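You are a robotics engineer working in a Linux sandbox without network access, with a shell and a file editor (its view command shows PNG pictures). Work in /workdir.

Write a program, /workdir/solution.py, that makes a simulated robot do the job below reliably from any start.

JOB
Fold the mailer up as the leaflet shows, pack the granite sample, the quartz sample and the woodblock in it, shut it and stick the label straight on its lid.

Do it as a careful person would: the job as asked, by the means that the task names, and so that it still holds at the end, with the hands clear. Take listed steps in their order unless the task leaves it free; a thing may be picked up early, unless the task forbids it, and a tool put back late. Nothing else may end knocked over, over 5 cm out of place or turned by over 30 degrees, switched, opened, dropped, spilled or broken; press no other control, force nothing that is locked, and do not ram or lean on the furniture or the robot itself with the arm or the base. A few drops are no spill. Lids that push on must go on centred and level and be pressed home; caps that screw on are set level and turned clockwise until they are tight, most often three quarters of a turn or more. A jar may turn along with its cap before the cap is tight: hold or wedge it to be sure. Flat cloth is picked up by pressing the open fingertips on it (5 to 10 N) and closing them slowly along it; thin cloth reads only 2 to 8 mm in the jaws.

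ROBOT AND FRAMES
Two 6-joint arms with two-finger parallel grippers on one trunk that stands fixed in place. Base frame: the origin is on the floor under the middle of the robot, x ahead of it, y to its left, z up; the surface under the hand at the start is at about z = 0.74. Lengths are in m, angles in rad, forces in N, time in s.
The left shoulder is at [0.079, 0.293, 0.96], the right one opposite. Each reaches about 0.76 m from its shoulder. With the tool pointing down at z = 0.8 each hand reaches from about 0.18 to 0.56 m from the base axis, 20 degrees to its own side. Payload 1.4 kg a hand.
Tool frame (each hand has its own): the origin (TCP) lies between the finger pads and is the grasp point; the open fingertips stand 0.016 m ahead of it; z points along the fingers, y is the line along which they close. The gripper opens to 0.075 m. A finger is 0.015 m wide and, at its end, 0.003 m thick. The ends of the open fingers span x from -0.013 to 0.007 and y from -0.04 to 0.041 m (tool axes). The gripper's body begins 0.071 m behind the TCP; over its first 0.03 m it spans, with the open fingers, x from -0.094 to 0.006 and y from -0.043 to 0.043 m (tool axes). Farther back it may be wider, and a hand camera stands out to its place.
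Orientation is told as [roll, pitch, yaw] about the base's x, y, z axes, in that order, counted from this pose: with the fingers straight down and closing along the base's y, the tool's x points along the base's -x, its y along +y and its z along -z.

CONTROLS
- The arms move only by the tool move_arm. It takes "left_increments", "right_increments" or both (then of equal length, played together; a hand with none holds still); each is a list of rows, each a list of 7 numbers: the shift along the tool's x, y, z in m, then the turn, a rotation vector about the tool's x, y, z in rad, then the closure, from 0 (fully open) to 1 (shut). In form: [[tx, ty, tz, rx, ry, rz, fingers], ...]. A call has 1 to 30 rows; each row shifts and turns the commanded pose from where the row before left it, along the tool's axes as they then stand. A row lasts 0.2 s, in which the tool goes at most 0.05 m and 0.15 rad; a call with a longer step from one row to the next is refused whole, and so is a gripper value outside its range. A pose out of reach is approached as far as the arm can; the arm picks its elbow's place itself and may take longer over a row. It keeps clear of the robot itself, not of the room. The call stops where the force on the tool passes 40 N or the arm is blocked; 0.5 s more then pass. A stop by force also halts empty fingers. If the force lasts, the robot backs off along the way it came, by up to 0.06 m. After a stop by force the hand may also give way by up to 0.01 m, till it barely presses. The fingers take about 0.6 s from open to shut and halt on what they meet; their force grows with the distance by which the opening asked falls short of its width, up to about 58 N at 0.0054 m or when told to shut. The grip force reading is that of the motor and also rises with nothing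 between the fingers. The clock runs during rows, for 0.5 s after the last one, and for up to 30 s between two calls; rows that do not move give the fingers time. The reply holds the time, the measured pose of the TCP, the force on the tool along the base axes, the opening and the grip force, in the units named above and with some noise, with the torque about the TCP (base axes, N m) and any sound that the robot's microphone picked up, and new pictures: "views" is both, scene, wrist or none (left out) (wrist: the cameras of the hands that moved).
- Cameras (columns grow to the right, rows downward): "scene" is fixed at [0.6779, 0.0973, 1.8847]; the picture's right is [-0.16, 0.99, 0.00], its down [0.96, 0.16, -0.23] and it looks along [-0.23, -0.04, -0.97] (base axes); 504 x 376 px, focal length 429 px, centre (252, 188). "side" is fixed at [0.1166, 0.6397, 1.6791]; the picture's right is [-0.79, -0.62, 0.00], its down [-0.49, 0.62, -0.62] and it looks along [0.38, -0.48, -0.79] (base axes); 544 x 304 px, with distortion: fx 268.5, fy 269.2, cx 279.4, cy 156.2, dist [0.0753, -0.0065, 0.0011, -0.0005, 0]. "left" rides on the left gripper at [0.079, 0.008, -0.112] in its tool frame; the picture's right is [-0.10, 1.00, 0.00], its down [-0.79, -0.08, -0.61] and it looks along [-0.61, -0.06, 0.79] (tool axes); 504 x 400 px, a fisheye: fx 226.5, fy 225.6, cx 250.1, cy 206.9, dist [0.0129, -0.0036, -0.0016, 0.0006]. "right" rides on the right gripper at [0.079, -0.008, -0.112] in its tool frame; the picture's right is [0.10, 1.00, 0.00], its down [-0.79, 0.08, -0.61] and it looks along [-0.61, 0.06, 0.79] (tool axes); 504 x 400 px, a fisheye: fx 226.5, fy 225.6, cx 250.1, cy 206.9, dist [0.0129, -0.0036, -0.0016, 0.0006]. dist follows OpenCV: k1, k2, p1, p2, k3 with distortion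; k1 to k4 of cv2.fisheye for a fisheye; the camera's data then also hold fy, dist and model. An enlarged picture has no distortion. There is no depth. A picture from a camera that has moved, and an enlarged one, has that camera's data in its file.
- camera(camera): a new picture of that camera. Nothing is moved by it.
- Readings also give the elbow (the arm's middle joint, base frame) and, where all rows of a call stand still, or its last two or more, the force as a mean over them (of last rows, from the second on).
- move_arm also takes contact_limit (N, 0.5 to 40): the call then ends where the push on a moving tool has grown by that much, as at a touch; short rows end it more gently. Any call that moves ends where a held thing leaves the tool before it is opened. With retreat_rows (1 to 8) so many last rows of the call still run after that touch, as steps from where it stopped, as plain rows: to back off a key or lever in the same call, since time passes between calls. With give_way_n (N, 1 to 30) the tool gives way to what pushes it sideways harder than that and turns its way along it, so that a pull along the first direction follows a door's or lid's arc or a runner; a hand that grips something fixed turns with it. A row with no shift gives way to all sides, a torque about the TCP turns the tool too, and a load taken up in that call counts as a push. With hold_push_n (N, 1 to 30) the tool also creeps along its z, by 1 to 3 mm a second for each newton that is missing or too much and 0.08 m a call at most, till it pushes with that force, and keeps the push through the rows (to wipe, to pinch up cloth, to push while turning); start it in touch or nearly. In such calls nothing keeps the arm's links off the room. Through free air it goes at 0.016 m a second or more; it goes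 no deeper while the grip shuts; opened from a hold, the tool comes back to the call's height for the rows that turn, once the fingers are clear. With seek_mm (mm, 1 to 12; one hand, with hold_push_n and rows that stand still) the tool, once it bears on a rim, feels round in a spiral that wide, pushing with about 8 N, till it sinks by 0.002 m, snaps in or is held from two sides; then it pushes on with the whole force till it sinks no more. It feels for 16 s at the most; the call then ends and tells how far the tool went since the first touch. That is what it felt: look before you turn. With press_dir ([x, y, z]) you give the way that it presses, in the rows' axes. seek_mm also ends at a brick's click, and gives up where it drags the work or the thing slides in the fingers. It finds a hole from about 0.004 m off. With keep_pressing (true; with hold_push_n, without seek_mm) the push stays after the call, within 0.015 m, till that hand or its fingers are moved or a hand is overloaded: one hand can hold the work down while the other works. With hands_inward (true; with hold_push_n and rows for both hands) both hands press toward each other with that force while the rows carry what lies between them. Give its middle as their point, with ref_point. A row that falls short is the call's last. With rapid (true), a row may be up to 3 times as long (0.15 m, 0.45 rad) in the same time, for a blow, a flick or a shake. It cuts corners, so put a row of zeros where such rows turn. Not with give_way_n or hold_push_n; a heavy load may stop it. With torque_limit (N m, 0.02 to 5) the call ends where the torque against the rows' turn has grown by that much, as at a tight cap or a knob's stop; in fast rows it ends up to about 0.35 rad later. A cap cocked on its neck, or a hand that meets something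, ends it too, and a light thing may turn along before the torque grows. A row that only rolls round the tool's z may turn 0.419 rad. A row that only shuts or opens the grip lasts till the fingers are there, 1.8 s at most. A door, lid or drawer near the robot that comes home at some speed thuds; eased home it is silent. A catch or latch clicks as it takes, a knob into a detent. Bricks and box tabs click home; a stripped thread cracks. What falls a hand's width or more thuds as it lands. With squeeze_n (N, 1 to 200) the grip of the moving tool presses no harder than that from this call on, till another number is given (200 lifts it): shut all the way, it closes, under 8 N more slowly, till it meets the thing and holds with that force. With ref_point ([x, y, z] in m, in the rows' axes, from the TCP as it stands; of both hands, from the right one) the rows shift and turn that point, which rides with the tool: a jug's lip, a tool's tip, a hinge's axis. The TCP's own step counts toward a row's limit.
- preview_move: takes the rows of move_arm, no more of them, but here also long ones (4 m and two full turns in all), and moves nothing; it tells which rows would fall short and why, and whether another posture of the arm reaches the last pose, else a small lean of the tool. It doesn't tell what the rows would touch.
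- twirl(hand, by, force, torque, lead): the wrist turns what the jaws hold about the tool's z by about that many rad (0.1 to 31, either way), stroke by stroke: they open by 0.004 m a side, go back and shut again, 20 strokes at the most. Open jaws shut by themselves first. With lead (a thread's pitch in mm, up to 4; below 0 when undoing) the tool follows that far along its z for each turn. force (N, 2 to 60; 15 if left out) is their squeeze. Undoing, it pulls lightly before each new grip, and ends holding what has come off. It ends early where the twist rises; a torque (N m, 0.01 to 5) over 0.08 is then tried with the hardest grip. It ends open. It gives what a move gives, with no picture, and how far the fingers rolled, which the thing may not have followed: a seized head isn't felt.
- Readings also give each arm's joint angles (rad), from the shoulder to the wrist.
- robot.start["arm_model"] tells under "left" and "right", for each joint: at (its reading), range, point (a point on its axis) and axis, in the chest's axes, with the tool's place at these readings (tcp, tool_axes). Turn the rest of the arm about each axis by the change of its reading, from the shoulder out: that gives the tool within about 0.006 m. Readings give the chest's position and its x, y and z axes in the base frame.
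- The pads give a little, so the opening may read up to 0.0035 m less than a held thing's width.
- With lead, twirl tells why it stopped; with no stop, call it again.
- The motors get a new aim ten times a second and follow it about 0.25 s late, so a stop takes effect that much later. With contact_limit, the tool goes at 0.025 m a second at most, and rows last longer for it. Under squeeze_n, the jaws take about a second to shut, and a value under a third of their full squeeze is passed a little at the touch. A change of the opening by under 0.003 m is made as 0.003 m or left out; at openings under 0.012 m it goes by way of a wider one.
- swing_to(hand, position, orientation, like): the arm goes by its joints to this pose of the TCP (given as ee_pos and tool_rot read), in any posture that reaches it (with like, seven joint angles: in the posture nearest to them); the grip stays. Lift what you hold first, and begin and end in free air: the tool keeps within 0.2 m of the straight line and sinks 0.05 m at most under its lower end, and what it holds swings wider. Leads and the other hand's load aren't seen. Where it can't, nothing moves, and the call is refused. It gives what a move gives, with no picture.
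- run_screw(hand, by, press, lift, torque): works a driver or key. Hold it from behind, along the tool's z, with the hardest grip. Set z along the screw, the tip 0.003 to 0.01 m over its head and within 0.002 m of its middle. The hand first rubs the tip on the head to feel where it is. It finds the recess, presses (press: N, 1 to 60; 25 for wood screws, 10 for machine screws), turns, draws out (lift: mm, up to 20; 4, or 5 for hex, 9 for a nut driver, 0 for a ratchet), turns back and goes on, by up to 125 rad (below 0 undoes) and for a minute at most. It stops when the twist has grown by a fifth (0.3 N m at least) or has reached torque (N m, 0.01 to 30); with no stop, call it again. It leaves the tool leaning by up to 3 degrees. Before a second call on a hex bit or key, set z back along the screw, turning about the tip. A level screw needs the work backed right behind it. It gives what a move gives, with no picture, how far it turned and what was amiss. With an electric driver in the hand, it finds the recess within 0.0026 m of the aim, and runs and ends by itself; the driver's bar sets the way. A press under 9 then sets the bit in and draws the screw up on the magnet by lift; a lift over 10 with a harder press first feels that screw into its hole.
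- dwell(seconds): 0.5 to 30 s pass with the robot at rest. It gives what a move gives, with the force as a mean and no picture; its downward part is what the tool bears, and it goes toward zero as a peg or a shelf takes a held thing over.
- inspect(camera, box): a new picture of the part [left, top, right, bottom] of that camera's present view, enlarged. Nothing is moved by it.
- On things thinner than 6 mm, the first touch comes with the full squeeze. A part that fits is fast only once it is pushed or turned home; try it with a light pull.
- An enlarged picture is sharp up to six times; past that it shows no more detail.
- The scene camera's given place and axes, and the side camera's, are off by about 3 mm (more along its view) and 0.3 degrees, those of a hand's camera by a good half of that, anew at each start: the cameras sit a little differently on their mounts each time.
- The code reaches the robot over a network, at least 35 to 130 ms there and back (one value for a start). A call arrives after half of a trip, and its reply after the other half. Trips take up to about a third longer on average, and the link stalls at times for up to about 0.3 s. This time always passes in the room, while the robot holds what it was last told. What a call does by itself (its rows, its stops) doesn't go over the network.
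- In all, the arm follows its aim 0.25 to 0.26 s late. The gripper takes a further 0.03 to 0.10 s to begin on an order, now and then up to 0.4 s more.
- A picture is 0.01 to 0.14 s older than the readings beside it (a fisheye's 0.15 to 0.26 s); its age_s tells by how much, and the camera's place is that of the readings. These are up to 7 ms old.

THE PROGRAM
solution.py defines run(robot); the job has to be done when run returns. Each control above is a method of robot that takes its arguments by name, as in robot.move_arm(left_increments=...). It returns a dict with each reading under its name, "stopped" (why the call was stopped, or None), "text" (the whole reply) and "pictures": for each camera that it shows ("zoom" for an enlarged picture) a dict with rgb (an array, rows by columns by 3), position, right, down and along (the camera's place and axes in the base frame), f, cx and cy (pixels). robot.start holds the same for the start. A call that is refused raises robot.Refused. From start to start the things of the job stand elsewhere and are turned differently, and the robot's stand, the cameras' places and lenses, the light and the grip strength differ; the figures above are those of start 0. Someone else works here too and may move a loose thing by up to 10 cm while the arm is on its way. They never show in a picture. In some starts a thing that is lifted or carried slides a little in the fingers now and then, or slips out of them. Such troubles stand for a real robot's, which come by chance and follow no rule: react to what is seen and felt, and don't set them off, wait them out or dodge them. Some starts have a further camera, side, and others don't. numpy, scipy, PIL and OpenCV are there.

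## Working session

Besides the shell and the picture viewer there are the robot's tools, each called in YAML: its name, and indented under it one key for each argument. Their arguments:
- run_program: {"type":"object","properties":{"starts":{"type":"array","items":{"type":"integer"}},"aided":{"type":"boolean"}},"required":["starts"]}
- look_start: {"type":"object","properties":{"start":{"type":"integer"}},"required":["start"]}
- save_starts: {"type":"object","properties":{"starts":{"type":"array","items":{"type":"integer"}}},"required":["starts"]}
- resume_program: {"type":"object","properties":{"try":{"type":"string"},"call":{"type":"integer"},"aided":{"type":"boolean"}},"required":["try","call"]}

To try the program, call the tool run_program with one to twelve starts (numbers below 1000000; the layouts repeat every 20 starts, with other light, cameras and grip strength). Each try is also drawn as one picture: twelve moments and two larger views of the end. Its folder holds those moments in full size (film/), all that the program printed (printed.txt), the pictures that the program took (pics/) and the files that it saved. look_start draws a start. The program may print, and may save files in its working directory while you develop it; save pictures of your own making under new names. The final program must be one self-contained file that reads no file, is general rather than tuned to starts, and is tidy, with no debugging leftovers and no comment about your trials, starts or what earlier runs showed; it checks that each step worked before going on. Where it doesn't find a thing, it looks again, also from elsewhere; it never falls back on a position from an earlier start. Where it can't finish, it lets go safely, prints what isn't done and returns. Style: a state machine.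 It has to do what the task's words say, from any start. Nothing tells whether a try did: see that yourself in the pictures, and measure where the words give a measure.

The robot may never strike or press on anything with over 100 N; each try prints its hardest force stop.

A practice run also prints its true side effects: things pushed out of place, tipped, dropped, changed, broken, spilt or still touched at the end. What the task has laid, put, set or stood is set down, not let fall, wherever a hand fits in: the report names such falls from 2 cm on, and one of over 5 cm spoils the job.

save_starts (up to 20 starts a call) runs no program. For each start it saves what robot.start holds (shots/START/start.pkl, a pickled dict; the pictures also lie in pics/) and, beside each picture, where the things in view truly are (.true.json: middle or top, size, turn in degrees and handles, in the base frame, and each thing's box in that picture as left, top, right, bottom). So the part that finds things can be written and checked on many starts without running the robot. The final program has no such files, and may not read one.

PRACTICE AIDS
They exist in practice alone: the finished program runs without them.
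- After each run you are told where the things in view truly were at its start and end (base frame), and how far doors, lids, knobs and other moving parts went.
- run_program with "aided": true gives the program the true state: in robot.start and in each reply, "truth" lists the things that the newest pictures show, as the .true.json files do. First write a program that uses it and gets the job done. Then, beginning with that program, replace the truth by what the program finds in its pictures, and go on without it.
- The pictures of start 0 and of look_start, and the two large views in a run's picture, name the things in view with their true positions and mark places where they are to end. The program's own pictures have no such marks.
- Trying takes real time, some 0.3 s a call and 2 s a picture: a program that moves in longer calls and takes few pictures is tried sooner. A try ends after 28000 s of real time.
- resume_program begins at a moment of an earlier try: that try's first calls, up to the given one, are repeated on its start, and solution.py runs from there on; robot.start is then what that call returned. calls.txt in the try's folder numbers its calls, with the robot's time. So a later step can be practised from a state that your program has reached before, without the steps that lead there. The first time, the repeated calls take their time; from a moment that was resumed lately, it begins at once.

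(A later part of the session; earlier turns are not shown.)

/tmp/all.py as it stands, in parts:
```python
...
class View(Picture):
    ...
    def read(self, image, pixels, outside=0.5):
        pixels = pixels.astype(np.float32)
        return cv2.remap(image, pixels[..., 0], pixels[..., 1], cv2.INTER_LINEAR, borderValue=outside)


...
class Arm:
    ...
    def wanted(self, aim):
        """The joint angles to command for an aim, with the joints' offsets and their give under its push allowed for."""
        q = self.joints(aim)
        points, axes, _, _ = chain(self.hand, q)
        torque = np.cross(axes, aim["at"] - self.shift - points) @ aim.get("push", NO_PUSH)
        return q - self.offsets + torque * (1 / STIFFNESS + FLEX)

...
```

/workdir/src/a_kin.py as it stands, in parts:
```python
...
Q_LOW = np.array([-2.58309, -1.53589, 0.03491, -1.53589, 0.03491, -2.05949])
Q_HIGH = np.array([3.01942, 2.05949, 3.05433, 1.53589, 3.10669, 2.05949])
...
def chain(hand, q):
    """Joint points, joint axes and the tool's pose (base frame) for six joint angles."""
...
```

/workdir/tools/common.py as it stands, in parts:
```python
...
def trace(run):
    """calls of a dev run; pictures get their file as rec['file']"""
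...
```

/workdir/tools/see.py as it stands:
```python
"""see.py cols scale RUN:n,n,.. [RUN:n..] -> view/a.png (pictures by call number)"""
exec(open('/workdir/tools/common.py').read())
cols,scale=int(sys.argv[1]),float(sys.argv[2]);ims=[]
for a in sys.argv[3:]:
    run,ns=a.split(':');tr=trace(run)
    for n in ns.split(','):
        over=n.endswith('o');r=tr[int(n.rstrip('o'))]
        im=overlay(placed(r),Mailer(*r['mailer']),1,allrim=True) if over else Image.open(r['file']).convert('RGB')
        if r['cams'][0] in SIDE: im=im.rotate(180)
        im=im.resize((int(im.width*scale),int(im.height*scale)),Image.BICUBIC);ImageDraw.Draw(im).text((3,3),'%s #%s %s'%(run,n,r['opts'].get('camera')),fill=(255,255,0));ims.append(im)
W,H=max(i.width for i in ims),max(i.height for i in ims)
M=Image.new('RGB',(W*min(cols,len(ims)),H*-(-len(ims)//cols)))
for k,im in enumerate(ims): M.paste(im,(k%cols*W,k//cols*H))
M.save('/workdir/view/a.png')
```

```bash
cd /workdir; sed -n 1,111p src/a_kin.py | grep -n "def \|Q_" | head -30; python3 - <<'E'
exec(open('/workdir/tools/common.py').read())
tr=trace('065_start146')
for n in (447,450,454,457,460,462):
    r=tr[n]
    if 'right_joint angles' not in r: continue
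    print(n,r['call'],np.degrees(np.delete(r['right_joint angles'],2)).round(1),r['right_ee_pos'],r['right_width'],[l for l in r['text'].split('\n') if not l.startswith(('t:','left_','right_','chest','left j'))])
    a=tr[n+1]['arms']['right']; arm=object.__new__(Arm); arm.hand='right'; arm.offsets=a['offsets']; arm.shift=a['shift']; aim=a['aim']
    q=arm.wanted(aim); print('    wanted',np.degrees(q).round(1),chain('right',np.clip(q,Q_LOW+.03,Q_HIGH-.03))[2],'aim',aim['at'],aim['push'])
print(np.degrees(Q_LOW),np.degrees(Q_HIGH),np.degrees(a['offsets']))
E
python3 tools/see.py 2 1.1 065_start146:455,458,463,456
```

```text
15:Q_LOW = np.array([-2.58309, -1.53589, 0.03491, -1.53589, 0.03491, -2.05949])
16:Q_HIGH = np.array([3.01942, 2.05949, 3.05433, 1.53589, 3.10669, 2.05949])
17:Q_ZERO = np.array([0, 0, math.pi / 2, 0, math.pi / 2, 0])
20:def merit_of(option):
24:def unit(v):
29:def rot(axis, angle):
38:def rotvec(R):
42:def from_rotvec(v):
47:def from_rpy(rpy):
51:def to_rpy(R):
55:def tool(heading, tilt=0.0, lean=0.0):
60:def cos_sin(degrees):
64:def wrap(angle):
68:def chain(hand, q):
79:        R = R @ rot(axes[j], q[j] - Q_ZERO[j])
84:def solve_arm(hand, p, R):
108:def margin(hand, p, R, offsets=0.0):
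111:    return float(min((q - offsets - Q_LOW).min(), (Q_HIGH - q + offsets).min(), q[2] - 0.3))
447 move_arm [ 27.5  61.5  20.6  85.5  49.5 -53.7] [0.4739, 0.0067, 0.9551] 0.068 ["right joints allow a turn about the tool's z of: [0.0, -1.047]"]
    wanted [ 27.5  58.7  21.2  84.1  49.7 -53.6] [0.4779 0.0082 0.9768] aim [0.4426 0.0253 0.9687] [0. 0. 0.]
450 move_arm [ 27.8  48.5  55.2  60.5  49.4 -52.9] [0.469, 0.0078, 0.913] 0.0623 ["right joints allow a turn about the tool's z of: [3.142, -1.047]"]
    wanted [ 27.6  49.2  55.7  59.   52.1 -53.8] [0.4776 0.0018 0.9019] aim [0.4376 0.0253 0.9058] [ 1.2528  0.0018 -2.6232]
454 move_arm [ 26.   68.8  23.9  84.9  44.7 -51.5] [0.4642, 0.0021, 0.8871] 0.0623 ["right joints allow a turn about the tool's z of: [0.0, -1.047]"]
    wanted [ 26.   67.8  23.8  82.6  46.6 -52.5] [0.4766 0.0018 0.8924] aim [0.4302 0.0253 0.9027] [ 1.5794  0.0022 -2.9055]
457 move_arm [ 26.8  66.3  25.1  85.6  41.8 -52.3] [0.454, 0.0117, 0.9082] 0.0416 ["right joints allow a turn about the tool's z of: [0.175, -1.047]"]
    wanted [ 26.8  66.   29.3  84.1  44.3 -52.6] [0.4511 0.0036 0.8887] aim [0.4508 0.0254 0.8895] [-0.76   -0.0011 -3.0696]
460 move_arm [ 28.2  48.6  55.4  63.6  39.8 -51.1] [0.4401, 0.0235, 0.9261] 0.0372 ["right joints allow a turn about the tool's z of: [2.967, -1.047]", 'stopped in row 5 (right hand): the held thing left the tool; the commanded pose is now the measured one']
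    wanted [ 26.8  66.   29.3  84.1  44.3 -52.6] [0.4511 0.0036 0.8887] aim [0.4508 0.0254 0.8895] [-0.76   -0.0011 -3.0696]
462 move_arm [ 28.8  51.7  54.   69.4  42.9 -50.1] [0.4236, 0.0126, 0.9019] 0.0372 ["right joints allow a turn about the tool's z of: [2.967, -1.047]"]
    wanted [ 28.2  53.6  54.1  68.9  45.9 -51.1] [0.4306 0.0019 0.8807] aim [0.4366 0.0253 0.8839] [-1.2222 -0.0017 -3.4158]
[-148.0002  -88.        2.0002  -88.        2.0002 -118.0001] [173.     118.0001 175.0002  88.     178.0002 118.0001] [ 0.4227  0.0226  0.1694 -3.9412  2.3191 -0.1852]
```

View /workdir/view/a.png

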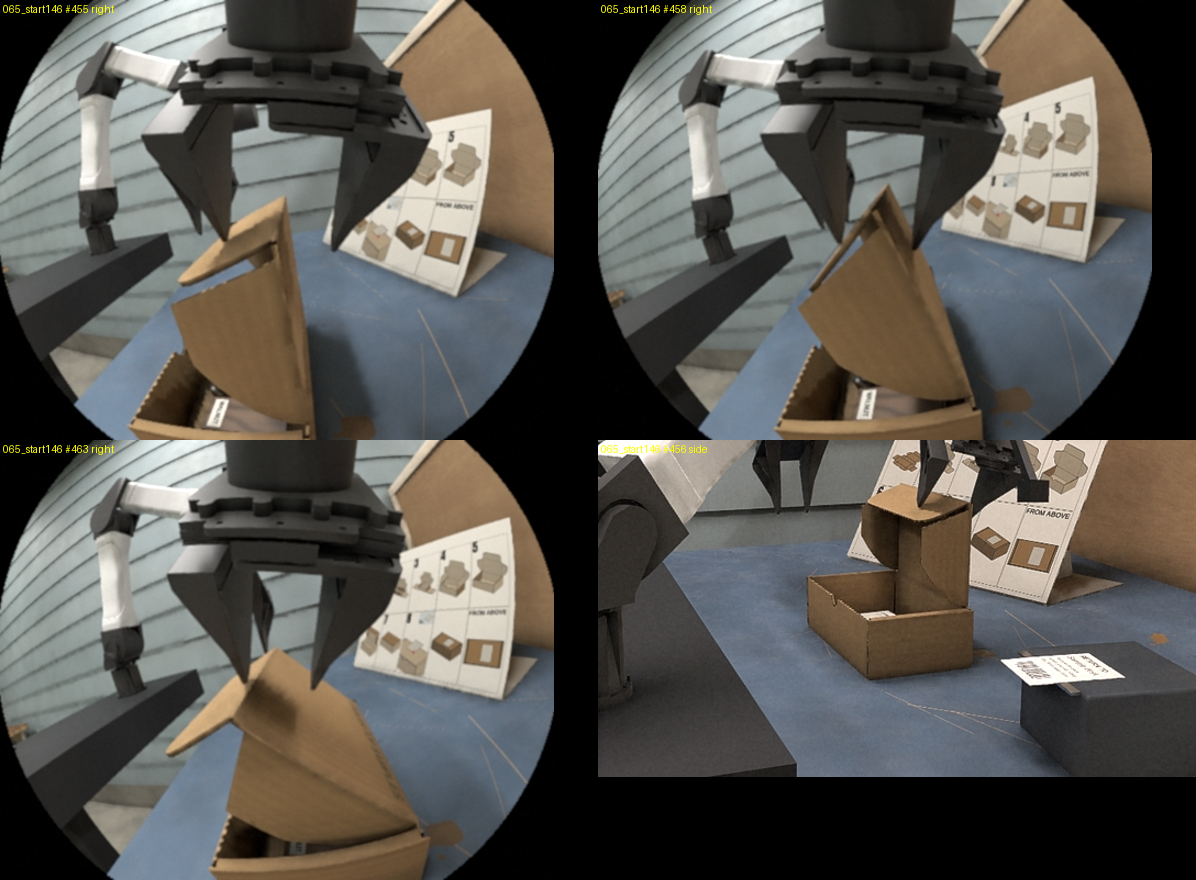

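```bash
cd /workdir && rm -f over.py && wc -l src/*.py dev.py && cat src/h_fold.py
```

```text
   111 src/a_kin.py
    55 src/b_cam.py
   132 src/c_model.py
   155 src/d_track.py
   150 src/d_u_things.py
   356 src/e_rig.py
   172 src/g_work.py
   327 src/g_x_arrange.py
   457 src/h_fold.py
    85 src/i_pack.py
   205 src/j_lid.py
   127 src/k_label.py
    53 src/l_run.py
   150 dev.py
  2535 total


FRONT_HOLD = (-52, 28, -26)
FRONT_WALL = Flap((80, -59, 1.5), (0, -1, 0), 63)
FRONT_POSES = [(92, 2, -19), (90, 35, -18)]
ROLL_V = -12


def leaning(lean):
    """The hand across a side's wall, leaning outward so that the inner fingertip is the higher one."""
    return rot(EX, math.radians(lean)) @ tool(0, 28)


def straddling(u, z, height, inward, down):
    """The waypoint with the inner fingertip at (u, z) and the outer one at a height on the upright side's outer face."""
    across, rise = 104.8 - u, z - height
    return dict(at=(u, ROLL_V, z), pad=1, gap=math.hypot(across, rise), tool=leaning(math.degrees(math.atan2(rise, across))),
                push=(-inward, 0, -down), rows=3)


class Folding(Arranging):
    """The states that make a tray of the blank."""

    def hold(self, u, v, push, pose):
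        """The helper presses the floor down with its shut fingertips."""
        z = CARD + 6 * cos_sin(pose[1])[1]
        self.work(helper=land(u, v, z, push, over=self.aim_of(OTHER[self.hand])[2], tool=pose, gap=0, pad=0))
        self.note("hold")

    def pry(self, flap, inward, onward, top, pose=None, spin=0.0):
        """Lifts a flat panel's edge by the friction of an open finger's pad, far enough for a crease to keep some.

        With `spin` the hand, held as `pose`, turns along by that share of the panel's angle."""
        reach, outside = flap.length, flap.at(0, flap.length + 11)
        way = [dict(at=(*outside[:2], 14)), dict(at=(*outside[:2], -1), pace=4), dict(push=(0, 0, -4), rows=2),
               dict(at=flap.at(0, reach + 5, 1.5), push=(0, 0, -2), rows=2),
               dict(at=flap.at(0, reach, 1.5), push=flap.push(0, 4, -2), rows=3),
               dict(push=flap.push(0, inward, -2), rows=3)]
        for a in sweep(0, top, 3)[1:]:
            way.append(dict(at=flap.at(a, reach - 6 * spin * (a / top) ** 2) - (0, 0, 1.5),
                            push=flap.push(a, inward, onward * min(1, 0.3 + a / 13))))
            if spin:
                way[-1]["tool"] = rot(EX, -math.radians(spin * a)) @ tool(*pose)
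        self.work(way, rest=2)
        self.note("pried")
        self.work([dict(push=(0, 0, 0), rows=2), dict(at=flap.at(top, reach + 14), rows=2)], rest=2)

    def catch(self, flap, angle, poses, depth, need, inward, top=50, gap=26):
        """Takes a free edge onto the pad of an open finger, `depth` above its tip, and lifts it from `angle` to `top`.

        The hand goes from the first of its two poses toward the second; `need` is the push that the crease takes."""
        reach, under = flap.length, hand_up(poses[0]) * depth
        edge, beside = flap.at(angle, reach), flap.at(0, reach + 9)
        gaps = self.arms[self.hand].aim["gap"] / MM, gap
        way = [dict(at=(*beside[:2], max(edge[2] - under[2], 0) + 22), tool=poses[0]),
               dict(at=(*beside[:2], edge[2] - under[2]), pace=4),
               dict(at=edge - under, push=flap.push(angle, min(inward, 2), 0), pace=5), dict(rows=2)]
        for a in sweep(angle, max(angle, top), 5)[1:]:
            share = min(1, (a - angle) / 15)
            way.append(dict(at=flap.at(a, reach) - under, push=flap.push(a, max(min(inward, 2), share * inward), share * need),
                            tool=blend(a, (30, 90), poses), gap=np.interp(a, (20, 60), gaps)))
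        self.work(way)
        self.note("caught")

    def lay_over(self, flap, poses, radius, need, last, gap=26):
        """Pushes a caught panel over to `last` with the fingertip, and lets it come back."""
        self.work([dict(at=flap.at(a, radius, 1.5), push=flap.push(a, 0, 1.2 * need), tool=blend(a, (30, 90), poses), gap=gap)
                   for a in sweep(60, last, 9)], rest=2)
        self.note("folded")
        self.let_back(flap, radius, last)

    def let_back(self, flap, radius, angle):
        way = [dict(at=flap.at(a, radius, 1.5), push=(0, 0, 0), gap=np.interp(a, (80, 120), (45, 26))) for a in sweep(angle, 70, 16)]
        self.work(way + [dict(at=(*flap.at(70, radius)[:2], flap.length + 32))], rest=2)

    def front_overhangs(self):
        return self.mailer.at(80, -122, 0)[0] < self.edge - 0.003

    def start_front(self):
        """The front wall is too stiff to be pried up. Its ear is not, and lets a pad slide in as far as the wall's corner."""
        ear, spot, pose = "right front ear", (10, -5), (106, 2, -26)
        self.hand, self.in_work = "right", ("front", ear)
        if self.front_overhangs() or self.angle("front") > 25:
            return "front_wall"
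        self.work([dict(at=(166, -80, 100), tool=(-18, 8, 8), pad=-1, gap=40)], [dict(at=(*spot, 100), tool=FRONT_HOLD, gap=0, pad=0)])
        self.work([dict(at=(166, -80, 50))], [dict(at=(*spot, 40))], rest=2)
        self.observe(self.hand)
        if self.angle("front") > 6:
            self.work([dict(at=(166, -80, 100))])
            return "front_wall"
        self.hold(*spot, 19, FRONT_HOLD)
        for push, enough in ((4, 16 if self.attempt else 8), (5, 8)):
            if self.angle(ear) < enough:
                self.pry(Flap((99.8, -80, 1.5), (1, 0, 0), 55.2), push, 0.9, 36 + 4 * self.attempt)
                self.observe(self.hand, {ear: (12, 0, 25)})
        self.require(ear, 7)
        self.work([dict(at=(160, -100, 70)), dict(at=(124, -133, 45), tool=pose, pad=1, gap=70)], rest=2)
        self.observe(self.hand, {ear: self.angle(ear)})
        self.work([dict(at=(124, -129, 14), tool=pose), dict(at=(124, -129, -1), pace=4), dict(push=(0, 0, -2), rows=2),
                   dict(push=(0, 0, -0.5))], [dict(push=(1.5, -3, -19))], rest=1)
        z = self.place_of(self.hand)[2] - 1.5 * min(self.attempt, 2)
        self.work([dict(at=(124, -118, z), tool=pose, push=(0, 2.5, 0), pace=3), dict(rows=2)]
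                  + [dict(at=(u, -118, z + 0.5), push=(-0.6 * n, n, 0.35 * n), pace=4) for u, n in ((116, 3), (108, 4.2), (100, 5.5))], rest=2)
        self.note("zipped")
        wall, under = Flap((self.place_of(self.hand)[0], -59, 1.5), (0, -1, 0), 63), hand_up((92, 2, -26)) * 6
        self.work([dict(at=wall.at(a, 63) - under, push=wall.push(a, 4.5, min(3.5, a / 4)) - (2, 0, 0), rows=1 + (a < 8))
                   for a in sweep(7, 42, 5)], rest=1)
        self.note("lifted")
        self.work([dict(at=wall.at(20, 63) - under, push=(0, 0, 0), rows=4), dict(at=wall.at(20, 76) - under, rows=2),
                   dict(at=(80, -133, 40), tool=FRONT_POSES[0], gap=75)], [dict(rows=4)] + self.lift_off("left", 40), rest=2)
        self.observe(self.hand, {"front": (15, 0), ear: self.angle(ear)})
        self.require("front", 5)
        return "front_wall"

    def catch_front(self):
        """The helper holds the floor down out of the wall's way, and the front wall is taken from below."""
        spot = 37, 30
        over = [dict(at=(*spot, np.clip(self.aim_of("left")[2], 40, 100)), tool=FRONT_HOLD, gap=0, pad=0)]
        if self.aim_of("right")[2] < 60:
            self.work(helper=over)
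        else:
            self.work([dict(at=(80, -133, 100), tool=FRONT_POSES[0], pad=1, gap=75)], over)
            self.work([dict(at=(80, -133, 40 + self.angle("front") / 2))], [dict(at=(*spot, 40))], rest=2)
            self.observe(self.hand)
        self.hold(*spot, 19, FRONT_HOLD)
        self.work(helper=[dict(push=(0, -3, -19), rows=2)])
        depth = 15 if self.front_overhangs() else min(15, FRONT_WALL.at(self.angle("front"), 63)[2] - 3)
        self.catch(FRONT_WALL, self.angle("front"), FRONT_POSES, depth, 3.5, 4.1, gap=75)

    def front_wall(self):
        """The front wall is bent well over and held there, so that it stands by itself.

        Its ear jams against the side panel on the way and lifts the floor; so the floor is held lightly then,
        and the wall is pushed harder until the ear gives."""
        def finger(a, force, radius=49):
            return dict(at=wall.at(a, radius, 1.5), push=wall.push(a, 0, force), tool=blend(a, (30, 90), FRONT_POSES),
                        gap=np.interp(a, (60, 90), (75, 26)))

        def braced(force, weight=10):
            return [dict(push=(0, -0.7 * force, -weight), rows=2)]

        self.hand, self.in_work = "right", ("front",)
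        wall, aim, force = FRONT_WALL, 96, 4.5
        self.catch_front()
        self.work([finger(a, force) for a in sweep(60, aim, 9)], rest=2)
        for _ in range(12):
            _, v, z = self.place_of(self.hand) - wall.crease
            reached = math.degrees(math.atan2(z, -v))
            if reached > 122:
                break
            aim, force = reached + 10, np.clip(force + 0.15 * (aim - reached), 4.5, 10)
            self.work([dict(finger(aim, force), rows=2)], braced(force), rest=2)
            self.note("forced %.1f" % force)
        self.work([finger(a, 7.5, 52) for a in sweep(132, 148, 6)], braced(2, 15), rest=2)
        self.rig.wait(15)
        self.note("folded")
        self.let_back(wall, 52, 148)
        self.observe(self.hand, {"front": (88, 55, 15), "right front ear": (-8, 10)})
        self.work(helper=self.lift_off("left"))
        self.require("front", 72)
        return "ears"

    def ears(self):
        """Folds the two ears of one side."""
        self.hand = "right" if self.mailer.angles["right back ear"] < 65 else "left"
        self.work([dict(at=(150, -70, 100), tool=(-30, 25, 10), gap=0, pad=0)],
                  [dict(at=(-60, 25, 110), tool=(-95, 38, 0), gap=0, pad=0)], rest=2)
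        self.observe(self.hand, {"front": self.angle("front")})
        self.hold(-60, 25, 18, (-95, 38, 0))
        for part, fold in (("front ear", self.front_ear), ("back ear", self.back_ear)):
            self.in_work = (f"{self.hand} {part}",)
            if self.angle(part) < 65:
                fold()
                self.require(*self.in_work, 65)
        self.work(self.lift_off(self.hand), self.lift_off(OTHER[self.hand]))
        return "ears" if self.hand == "right" else "straighten"

    def front_ear(self):
        """The shut fingertips swing the ear round, low down so that the soft wall is hardly pushed."""
        name, wall = self.hand + " front ear", Flap((99.8, -59, 1.5), (0, -1, 0), 63)
        angle = self.mailer.angles["front"]
        flap = Flap(wall.at(angle, 17), (1, 0, 0), 55, wall.along(angle + 90))

        def finger(a, behind=3.5):
            return dict(at=flap.at(a, 42, behind), tool=blend(a, (0, 156), [(-62, 20, 12), (58, 20, 24)]))

        first = finger(0, 21)
        way = [dict(first, at=first["at"] + (0, 0, 70)), first]
        self.work(way + [dict(finger(a), push=flap.push(a, 0, 1.3)) for a in sweep(0, 156, 12)], rest=3)
        self.note("ear folded")
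        if np.linalg.norm(self.place_of(self.hand) - self.aim_of(self.hand)) > 25:
            raise Trouble(f"the {name} has jammed")
        way = [dict(finger(a), push=(0, 0, 0)) for a in sweep(156, 65, 24)]
        self.work(way + [dict(at=finger(65)["at"] + (10, 0, 75))], rest=2)
        self.observe(self.hand, {name: (82, 30), "front": angle})

    def back_ear(self):
        name, flap = self.hand + " back ear", Flap((99.8, 85, 1.5), (1, 0, 0), 55.2)
        self.work([dict(at=(166, 85, 90), tool=(-15, 17, 8), pad=-1, gap=50), dict(at=(166, 85, 50))], rest=2)
        self.observe(self.hand)
        for inward in (4, 6):
            if self.angle(name) < 7:
                self.pry(flap, inward, 0.9, 42)
                self.observe(self.hand, {name: (16, 0)})
        self.require(name, 7)
        poses = [(0, 27, 20), (0, 27, 8)]
        self.catch(flap, self.angle(name), poses, min(15, flap.at(self.angle(name), 55)[2] - 3), 0.9, 2.5)
        self.lay_over(flap, poses, 44, 0.9, 158)
        self.observe(self.hand, {name: (84, 45, 16)})

    def sides(self):
        """Bends one side half way up."""
        self.hand = "right" if self.mailer.angles["right outer"] < 28 else "left"
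        self.in_work = outer, top = self.hand + " outer", self.hand + " top"
        flap, pose = Flap((103.3, 0, 1.5), (1, 0, 0), 131.2), (-18, 8, 8)

        def bend():
            return self.angle("top") + self.angle("inner")

        def edge():
            return self.side_point(self.angle("outer"), bend(), 68) - flap.crease

        self.work([dict(at=(245, 0, 140), tool=pose, pad=-1, gap=70)], [dict(at=(-50, 8, 140), tool=(-35, 20, -8), gap=0, pad=0)])
        self.work([dict(at=(245, 0, 50 + edge()[2]))], rest=2)
        self.observe(self.hand)
        self.hold(-50, 8, 16, (-35, 20, -8))
        for inward in (5, 6):
            if edge()[2] < 6:
                self.pry(flap, inward, 0.75, 42, pose, 0.8)
                self.observe(self.hand, {outer: 4, top: (18, 0)})
        u, _, z = edge()
        if z < 6:
            raise Trouble(f"the {self.hand} side does not come up")
        flap, poses = Flap(flap.crease, flap.out, math.hypot(u, z) - 1), [(0, 24, 25), (0, 24, 14)]
        self.catch(flap, math.degrees(math.atan2(z, u)), poses, min(28, z - 1.5), 0.7, np.interp(bend(), (8, 28), (2.2, 0.9)), gap=34)
        self.lay_over(flap, poses, flap.length - 20, 0.7, 102 + bend() / 2, gap=34)
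        self.observe(self.hand, {outer: (45, 5), top: self.angle("top")})
        self.work(helper=self.lift_off(OTHER[self.hand], 140))
        self.require(outer, 28)
        return "sides" if self.hand == "right" else "to_last_place"

    @staticmethod
    def side_point(outer, bend, radius, behind=0.0, v=0.0):
        """A place on a side's inner wall, for the outer wall's angle and the bend at its top."""
        crease = Flap((103.3, v, 1.5), (1, 0, 0), 63).at(outer, 63)
        strip = Flap(crease, (1, 0, 0), 6.9).at(outer + min(bend, 90), 6.9)
        return Flap(strip, (1, 0, 0), 61.3).at(outer + bend, radius - 6.9, behind)

    def nudge_front(self):
        """The work on the ears and sides leaves the front wall leaning out; it is held upright for a while."""
        self.hand, self.in_work = "left", ("front",)
        self.work([dict(at=(60, -92, 110), tool=(35, 20, 0), gap=0, pad=0)], [dict(at=(-50, 8, 120), tool=(-35, 20, -8), gap=0, pad=0)], rest=2)
        self.observe(self.hand, {"front": self.angle("front")})
        self.hold(-50, 8, 12, (-35, 20, -8))
        self.work([dict(at=(60, -92, 45)), dict(at=(60, -70, 45), push=(0, 1.2, 0), pace=4)], rest=2)
        self.note("nudged")
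        self.rig.wait(10)
        self.work([dict(at=(60, -90, 45), push=(0, 0, 0), pace=4), dict(at=(60, -90, 110))], self.lift_off("right", 130), rest=2)
        self.observe(self.hand, {"front": 86})
        return "back_wall"

    def back_wall(self):
        """The back wall is cranked up by its ear, which may turn but not slide in the jaws, and is kept there."""
        if self.seated("left"):
            return "second_side"
        self.hand, self.in_work = "right", ("back",)
        wall, start = Flap((99.8, 59, 1.5), (0, 1, 0), 63), np.clip(self.angle("back"), 0, 90)

        def grip(angle, force=0.0):
            tilt, splay = np.interp(angle, (0, 85), (14, 45)), np.interp(angle, (0, 25, 60, 90), (7, 12, 12, 2))
            lean = splay * cos_sin(angle)[0] / cos_sin(tilt)[0]
            pose = splay * cos_sin(angle)[1] - lean * cos_sin(tilt)[1], tilt, lean
            return dict(at=wall.at(angle, 45, -44) - 5 * hand_up(pose) + (0.75 * splay, 0, 0), tool=pose,
                        push=wall.push(angle + 44, 0, force))

        first = grip(start)
        self.work([dict(first, at=first["at"] + (0, -20, 70), gap=34, pad=0)],
                  [dict(at=(45, -15, 130), tool=(-10, 24, -26), gap=0, pad=0)], rest=2)
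        self.observe(self.hand, {"right back ear": self.mailer.angles["right back ear"]})
        self.hold(45, -15, 20, (-10, 24, -26))
        self.work([dict(first, pace=12)])
        for squeeze in (2, 7, 12):
            self.work([dict(gap=0, rows=5)], rest=2, squeeze_n=squeeze)
            self.note("gripped %d" % squeeze)
            if self.arms[self.hand].squeeze > 7.5:
                break
        self.require_grip(self.hand, "the back wall's ear")
        force, marks = 6.5, (start, *(a for a in (30, 55, 75) if a > start), 92, 92, 92)
        for begin, end in zip(marks, marks[1:]):
            way = [grip(a, force) for a in sweep(begin, end, 5)]
            self.rig.move(self.ways(way, [dict(push=(0, -0.7 * point["push"][1], -20)) for point in way]), rest=1)
            self.note("cranked")
            lag = (way[-1]["at"] - self.place_of(self.hand)) @ wall.along(end + 134)
            if end > 90 and lag < 5:
                break
            force = min(force + 0.2 * lag, 12)
        else:
            raise Trouble("the back wall does not stand up")
        self.work([dict(push=(0, 0, -10), rows=4)], [dict(push=(0, 0, -20), rows=4)], rest=2)
        self.work([dict(rows=3)], squeeze_n=200)
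        self.note("pressed")
        self.require_grip(self.hand, "the back wall's ear")
        self.mailer = self.mailer.folded({"back": 90})
        self.work(helper=[dict(push=(0, 0, 0)), dict(at=(25, -28, 70)), dict(at=(-30, -50, 140))])
        self.note("held", ("right", "left", "side"))
        return "first_side"

    def roll(self):
        """Stands a side up and rolls its inner wall in, until the tabs click into the floor's slots."""
        outer = self.hand + " outer"
        self.work([dict(at=(190, ROLL_V, 150), tool=(14, 28, 0), pad=1, gap=24)], rest=2)
        self.observe(self.hand, {outer: self.angle("outer"), "back": (90, 45, 22)})
        self.require("back", 80)
        self.in_work = (outer, self.hand + " top", "back") if self.hand == "left" else (outer, self.hand + " top")
        self.clicks_before.setdefault(self.hand, self.rig.clicks)
        for _ in range(4):
            bend = self.angle("top") + self.angle("inner")
            if bend < 85:
                self.stand_open_side(bend)
                self.tip_inner_wall(bend)
            else:
                self.stand_rolled_side()
            self.crease_top()
            self.roll_in()
            self.seat()
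            if not self.seated(self.hand):
                self.size_up_side()
                if self.angle("outer") > 75:
                    self.press_side()
            if self.seated(self.hand):
                return self.heed_clicks()
        raise Trouble(f"the {self.hand} side's tabs do not click home")

    def stand_open_side(self, bend):
        """The back of the inner finger pushes a side upright by its inner wall."""
        first = self.angle("outer")
        beside = self.side_point(first, bend, 71)[0] + 24
        way = [dict(at=(beside, ROLL_V, 150)), dict(at=(beside, ROLL_V, self.side_point(first, bend, 46)[2]))]
        way += [dict(at=self.side_point(a, bend, 52, 5, ROLL_V), push=(-1, 0, 0), gap=np.interp(a, (55, 85), (24, 70)))
                for a in sweep(first, 90, 8)]
        self.work(way, rest=1)
        self.note("stood")

    def tip_inner_wall(self, start):
        """The fingertip slides down the inner wall toward its crease and tips it in, while the other sinks outside."""
        end, way = max(start + 15, 64), []
        for bend in sweep(start, end, 5):
            radius, (c, s) = np.interp(bend, (start, start + 15), (52, 28)), cos_sin(bend)
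            force = np.interp(radius, (28, 58), (3.2, 1.6))
            way.append(dict(at=self.side_point(90, bend, radius, 3, ROLL_V), tool=leaning(np.interp(bend, (start, end), (0, 40))),
                            push=(-force * c, 0, -force * s - 1.2 * (bend > start)), rows=2))
        self.work(way)
        self.note("tipped")

    def stand_rolled_side(self):
        """The outer finger pushes a side that has sprung open upright, while the inner one passes over it."""
        wall, first = Flap((103.3, ROLL_V, 1.5), (1, 0, 0), 63), min(self.angle("outer"), 85)
        beside = wall.at(first, 63)[0] + 16
        way = [dict(at=(beside, ROLL_V, 100), tool=leaning(40), pad=-1, gap=60),
               dict(at=(beside, ROLL_V, wall.at(first, 50)[2]), pace=10), dict(rows=3)]
        self.work(way + [dict(at=wall.at(a, 50, 1.5), push=wall.push(a, 0, 2)) for a in sweep(first, 90, 8)], rest=2)
        self.note("stood again")

    def crease_top(self):
        """The tabs only go home if the crease at the outer wall's top has lost its spring. So one fingertip keeps
        the wall upright and the other presses the inner wall down close to that crease for a while."""
        self.work([dict(straddling(85, 73, 50, 2.5, 3), rows=6)], rest=1)
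        self.note("embraced")
        self.work([dict(straddling(87, 62.5, 44, 2.5, 7), rows=5)], rest=1)
        self.note("creasing")
        self.rig.wait(8)
        self.note("creased")

    def roll_in(self):
        """The inner fingertip folds the inner wall down and draws it toward the outer one."""
        self.work([straddling(*point) for point in ((76, 61, 44, 2, 4), (72, 50, 40, 2, 4))])
        self.note("rolling")
        self.work([straddling(*point) for point in ((72, 38, 33, 1.5, 3.5), (78, 26, 25, 1, 3), (86, 22, 22, 0.5, 2))]
                  + [dict(at=(98, ROLL_V, 22), pad=0, gap=16, push=(0, 0, 0), rows=2)], rest=1)
        self.note("rolled")

    def seat(self):
        """The jaws pinch the double wall and slide down it, which takes the tabs to their slots and pushes them in."""
        arm = self.arms[self.hand]
        for squeeze in (13, 11, 14, 12, 16):
            self.work([dict(at=(99, ROLL_V, 24), gap=13, push=(0, 0, 0), rows=2), dict(rows=1)])
            self.work([dict(gap=0, rows=6)], rest=1, squeeze_n=squeeze)
            self.note("pinched %d" % squeeze)
            if arm.width < 0.006:
                break
            push, pinched = min(2 * arm.squeeze + 2, 27), self.place_of(self.hand)[2]
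            self.work([dict(at=(99, ROLL_V, pinched - 2), push=(0, 0, -push), rows=8)], rest=3)
            self.note("slid down %d" % push)
            if not self.seated(self.hand) and self.place_of(self.hand)[2] > pinched - 9:
                self.work([dict(push=(0, 0, -push - np.clip(33 + arm.push[2], 0, 11)), rows=5)], rest=3)
                self.note("slid on")
            self.work([dict(at=(99, ROLL_V, self.place_of(self.hand)[2]), push=(0, 0, 0), rows=4), dict(rows=2), dict(gap=13, rows=3)])
            if self.seated(self.hand):
                break
        self.work([dict(gap=30, rows=2), dict(at=(self.place_of(self.hand)[0], -20, 88))], rest=2, squeeze_n=200)

    def size_up_side(self):
        """Sees how far a side that has not clicked home has sprung open."""
        outer, top, inner = (f"{self.hand} {part}" for part in ("outer", "top", "inner"))
        self.mailer = self.mailer.folded({top: 60, self.hand + " front ear": 89, self.hand + " back ear": 89})
        standing = self.glance({outer: (90, 52, 15), inner: (100, 70)})[outer]
        self.mailer = self.mailer.folded({outer: standing, top: 38, inner: 82})
        self.note("let go %.0f" % standing)

    def press_side(self):
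        """The shut fingertips press a standing side home from above."""
        self.press_on(self.hand, (self.aim_of(self.hand)[0] - 4.5, -14, 69), 5, (100, 0, -20))
        for push in (15, 22):
            if not self.seated(self.hand) and self.place_of(self.hand)[2] > 61:
                self.work([dict(push=(0, 0, -push), rows=3)], rest=2)
                self.note("pressed %d" % push)
        self.work(self.lift_off(self.hand, 100))

    def seated(self, hand):
        return self.rig.clicks > self.clicks_before.get(hand, math.inf)

    def heed_clicks(self):
        """A side whose tabs have clicked home stands square, and keeps the ears and the walls so."""
        for hand in filter(self.seated, SIDE):
            square = ["front", "back", *(f"{hand} {part}" for part in ("front ear", "back ear", "outer", "top", "inner"))]
            self.mailer = self.mailer.folded(dict.fromkeys(square, 89.5))
            self.in_work = tuple(name for name in self.in_work if name not in square)

    def first_side(self):
        self.hand = "left"
        self.roll()
        self.work(self.lift_off("left", 120), [dict(push=(0, 0, 0), rows=2)])
        self.work(helper=[dict(gap=34, rows=3), dict(at=(-99.8, -30, 150))])
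        self.note("released", ("right", "side"))
        return "second_side"

    def steady(self):
        """The helper takes hold of the front wall and bears down on it, unless it does so already."""
        helper = OTHER[self.hand]
        if not self.pressing(helper):
            self.work(helper=[dict(at=(-150, -59, 135), gap=40), dict(at=(-72, -59, 110), tool=(-90, 33, 0), pad=0)], rest=2)
            self.observe(helper)
            self.work(helper=[dict(at=(-66, -59, 85)), dict(at=(-64, -59, 48), pace=10), dict(gap=0, rows=4)], rest=2, squeeze_n=200)
            self.require_grip(helper, "the front wall")
            self.work(helper=[dict(push=(0, 0, -10), rows=2)], rest=1)
            self.note("hold")

    def let_go_of_front(self):
        return self.lift_off(OTHER[self.hand], 110, 36) + [dict(at=(-170, -59, 135))]

    def second_side(self):
        self.hand = "right"
        if not self.seated("right"):
            self.steady()
            self.roll()
            self.work(self.lift_off("right"), self.let_go_of_front(), rest=2)
        return "pack"
```

```bash
cd /workdir && cat src/g_work.py
```

```text
BERTHS = (-52, 0, 52)
LIKELY = {**dict.fromkeys(NAMES, (0, 20, 50, 88)), "lid": (0, 11, 35, 66, 91)}
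OTHER = {"left": "right", "right": "left"}
SHOULDER = {hand: np.array([0.06, 0.3 * s, 0.96]) for hand, s in SIDE.items()}


def misplacement(mailer, goal):
    """How far the mailer is from a pose, in units of 8 mm and 3 degrees."""
    return max(abs(wrap(goal.yaw - mailer.yaw)) / 0.05, np.linalg.norm((goal.p - mailer.p)[:2]) / 0.008)


class Flap:
    """A panel that turns about its crease, from `out` toward `up`; all in the mailer's frame (mm, degrees, N)."""

    def __init__(self, crease, out, length, up=(0, 0, 1)):
        self.crease, self.out, self.up = np.array(crease, float), np.array(out, float), np.array(up, float)
        self.length = length

    def along(self, angle):
        c, s = cos_sin(angle)
        return self.out * c + self.up * s

    def at(self, angle, radius, behind=0.0):
        return self.crease + self.along(angle) * radius - self.along(angle + 90) * behind

    def push(self, angle, inward, onward):
        return self.along(angle + 90) * onward - self.along(angle) * inward


def hand_up(pose):
    """The way from the fingertips to the wrist in the mailer's frame."""
    return -(rot(EZ, math.pi / 2) @ tool(*pose))[:, 2]


def blend(x, marks, values):
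    return np.array([np.interp(x, marks, column) for column in zip(*values)])


def sweep(first, last, step):
    return np.linspace(first, last, math.ceil(abs(last - first) / step) + 1)


def land(u, v, z=CARD, push=4.0, over=110.0, **aim):
    """The way down onto a level surface, ending with a push on it."""
    return [dict(at=(u, v, over), push=(0, 0, 0), **aim), dict(at=(u, v, z + 14)), dict(at=(u, v, z - 1), pace=4),
            dict(push=(0, 0, -push))]


class Bench:
    """Moves and looks in the mailer's own frame.

    Ways are written for the right hand as the one that acts and the left as its helper, in mm, degrees and N,
    with the tool as (heading, tilt, lean) and a heading of 0 toward the lid. For the left hand they are mirrored."""

    def __init__(self, robot):
        self.rig = Rig(robot)
        self.arms = self.rig.arms
        self.mailer = self.station = None
        self.hand, self.attempt = "right", 0
        self.in_work, self.doubtful = (), ()
        self.blocks, self.berths = [], list(BERTHS)
        self.clicks_before = {}

    def to_base(self, point):
        flip, out = np.array([-SIDE[self.hand], 1, 1]), dict(point)
        if "at" in point:
            out["at"] = self.mailer.at(*flip * point["at"])
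        if "push" in point:
            out["push"] = self.mailer.R @ (flip * point["push"])
        if "tool" in point:
            R = point["tool"] if np.ndim(point["tool"]) == 2 else tool(*point["tool"])
            mirror = np.diag([1, flip[0], 1])
            out["tool"] = self.mailer.R @ rot(EZ, math.pi / 2) @ mirror @ R @ mirror
        for key, factor in (("pad", int(flip[0])), ("gap", MM), ("pace", MM)):
            if key in point:
                out[key] = point[key] * factor
        return out

    def ways(self, act, helper):
        return {hand: [self.to_base(p) for p in way]
                for hand, way in ((self.hand, act), (OTHER[self.hand], helper)) if way}

    def work(self, act=(), helper=(), rest=0, **options):
        self.rig.go(self.ways(act, helper), rest, **options)

    def place_of(self, hand):
        """Where a hand's fingertips are, as the ways name places."""
        return (self.arms[hand].tip - self.mailer.p) @ self.mailer.R / MM * (-SIDE[self.hand], 1, 1)

    def aim_of(self, hand):
        return (self.arms[hand].aim["at"] - self.mailer.p) @ self.mailer.R / MM * (-SIDE[self.hand], 1, 1)

    def lift_off(self, hand, height=110.0, gap=8.0):
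        """The way straight up from wherever the hand is. The jaws part first, as card can wedge between shut ones."""
        u, v, z = self.aim_of(hand)
        return [dict(push=(0, 0, 0)), dict(gap=max(gap, self.arms[hand].aim["gap"] / MM), rows=2), dict(at=(u, v, max(z, height)))]

    def pressing(self, hand):
        return np.any(self.arms[hand].aim["push"])

    def require_grip(self, hand, what):
        if self.arms[hand].width < 0.0008:
            raise Trouble(f"{what} is not in the jaws")

    def press_on(self, hand, spot, push, pose):
        """Sets a hand's shut fingertips down on a narrow spot; what it misses from just above is made up for."""
        role, spot = "act" if hand == self.hand else "helper", np.array(spot, float)
        over = dict(at=(*spot[:2], max(self.aim_of(hand)[2], spot[2] + 15)), tool=pose, gap=0, pad=0, push=(0, 0, 0))
        self.work(**{role: [over, dict(at=spot + (0, 0, 10), pace=15)]}, rest=2)
        spot -= (self.place_of(hand) - self.aim_of(hand)) * (1, 1, 0)
        self.work(**{role: [dict(at=spot - (0, 0, 1), pace=4), dict(push=(0, 0, -push), rows=3)]}, rest=2)

    def park(self, *hands):
        """Takes hands up and back to their own sides, out of the scene camera's way."""
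        ways = {}
        for hand in hands:
            at = self.arms[hand].aim["at"]
            ways[hand] = [dict(push=NO_PUSH), dict(at=np.r_[at[:2], max(at[2], 0.88)], pace=0.04),
                          dict(at=np.array([0.21, 0.46 * SIDE[hand], 0.93]), tool=tool(40 * SIDE[hand]), pad=0, pace=0.04)]
        self.rig.go(ways)

    def match(self, view, expect):
        """The mailer as it best fits a view, with these guesses for its panels' angles, and how well it does."""
        doubt = np.diag([0.008, 0.008, 0.001, 0.003, 0.003, 0.04]) ** 2

        def fit(guess, handicap):
            seen, _, agreeing = fit_mailer(view, guess, doubt, dict.fromkeys(expect, 8.0))
            return agreeing - gainsaying(view, seen) - handicap, seen, guess

        guesses = itertools.product(*map(np.atleast_1d, expect.values()))
        fits = [fit(self.mailer.folded(dict(zip(expect, angles))), 10 * (k > 0)) for k, angles in enumerate(guesses)]
        likeliest = sorted(fits, key=merit_of)[-6:]
        if likeliest[-1][0] < 150:
            fits += [fit(search_near(view, guess), 25) for _, _, guess in likeliest]
        return max(fits, key=merit_of)[:2]

    def observe(self, hand=None, expect=None):
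        """Finds the mailer anew, and the angles of the panels that `expect` has guesses for, the likeliest first.

        A place other than the known one has to be seen twice; the other hand's and the scene camera are asked if need be."""
        doubts = {name: self.mailer.angles[name] for name in self.doubtful}
        expect = {**{name: (now, *(a for a in LIKELY[name] if abs(a - now) > 9)) for name, now in doubts.items()}, **(expect or {})}
        fits = []
        for camera in (hand, hand, OTHER[hand], None) if hand else (None,):
            if len(fits) == 1:
                self.rig.wait(0.5)
            view = self.rig.look(camera) if camera else self.rig.overview(self.mailer.at(0, 47, 0))
            agreeing, seen = self.match(view, expect)
            witnesses = [self.mailer] * (agreeing >= 40) + [other for _, other in fits] * (agreeing >= 120)
            if any(misplacement(seen, other) < 0.8 for other in witnesses):
                break
            fits.append((agreeing, seen))
        else:
            agreeing, seen = max(fits, key=merit_of)
        if agreeing < 40:
            raise Trouble("the mailer is not to be made out")
        self.mailer = Mailer(seen.p, rot(EZ, seen.yaw), seen.angles)
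        return agreeing

    def glance(self, expect):
        """The angles of some panels as the acting hand sees them from close by; the mailer's place is left as it is."""
        return self.match(self.rig.look(self.hand), expect)[1].angles

    def angle(self, part):
        """How far a panel is folded; of a pair, the one on the acting hand's side."""
        return self.mailer.angles[part if part in PANELS else f"{self.hand} {part}"]

    def require(self, name, least):
        if self.mailer.angles[name] < least:
            raise Trouble(f"the {name} panel is folded by {self.mailer.angles[name]:.0f} degrees only")
```

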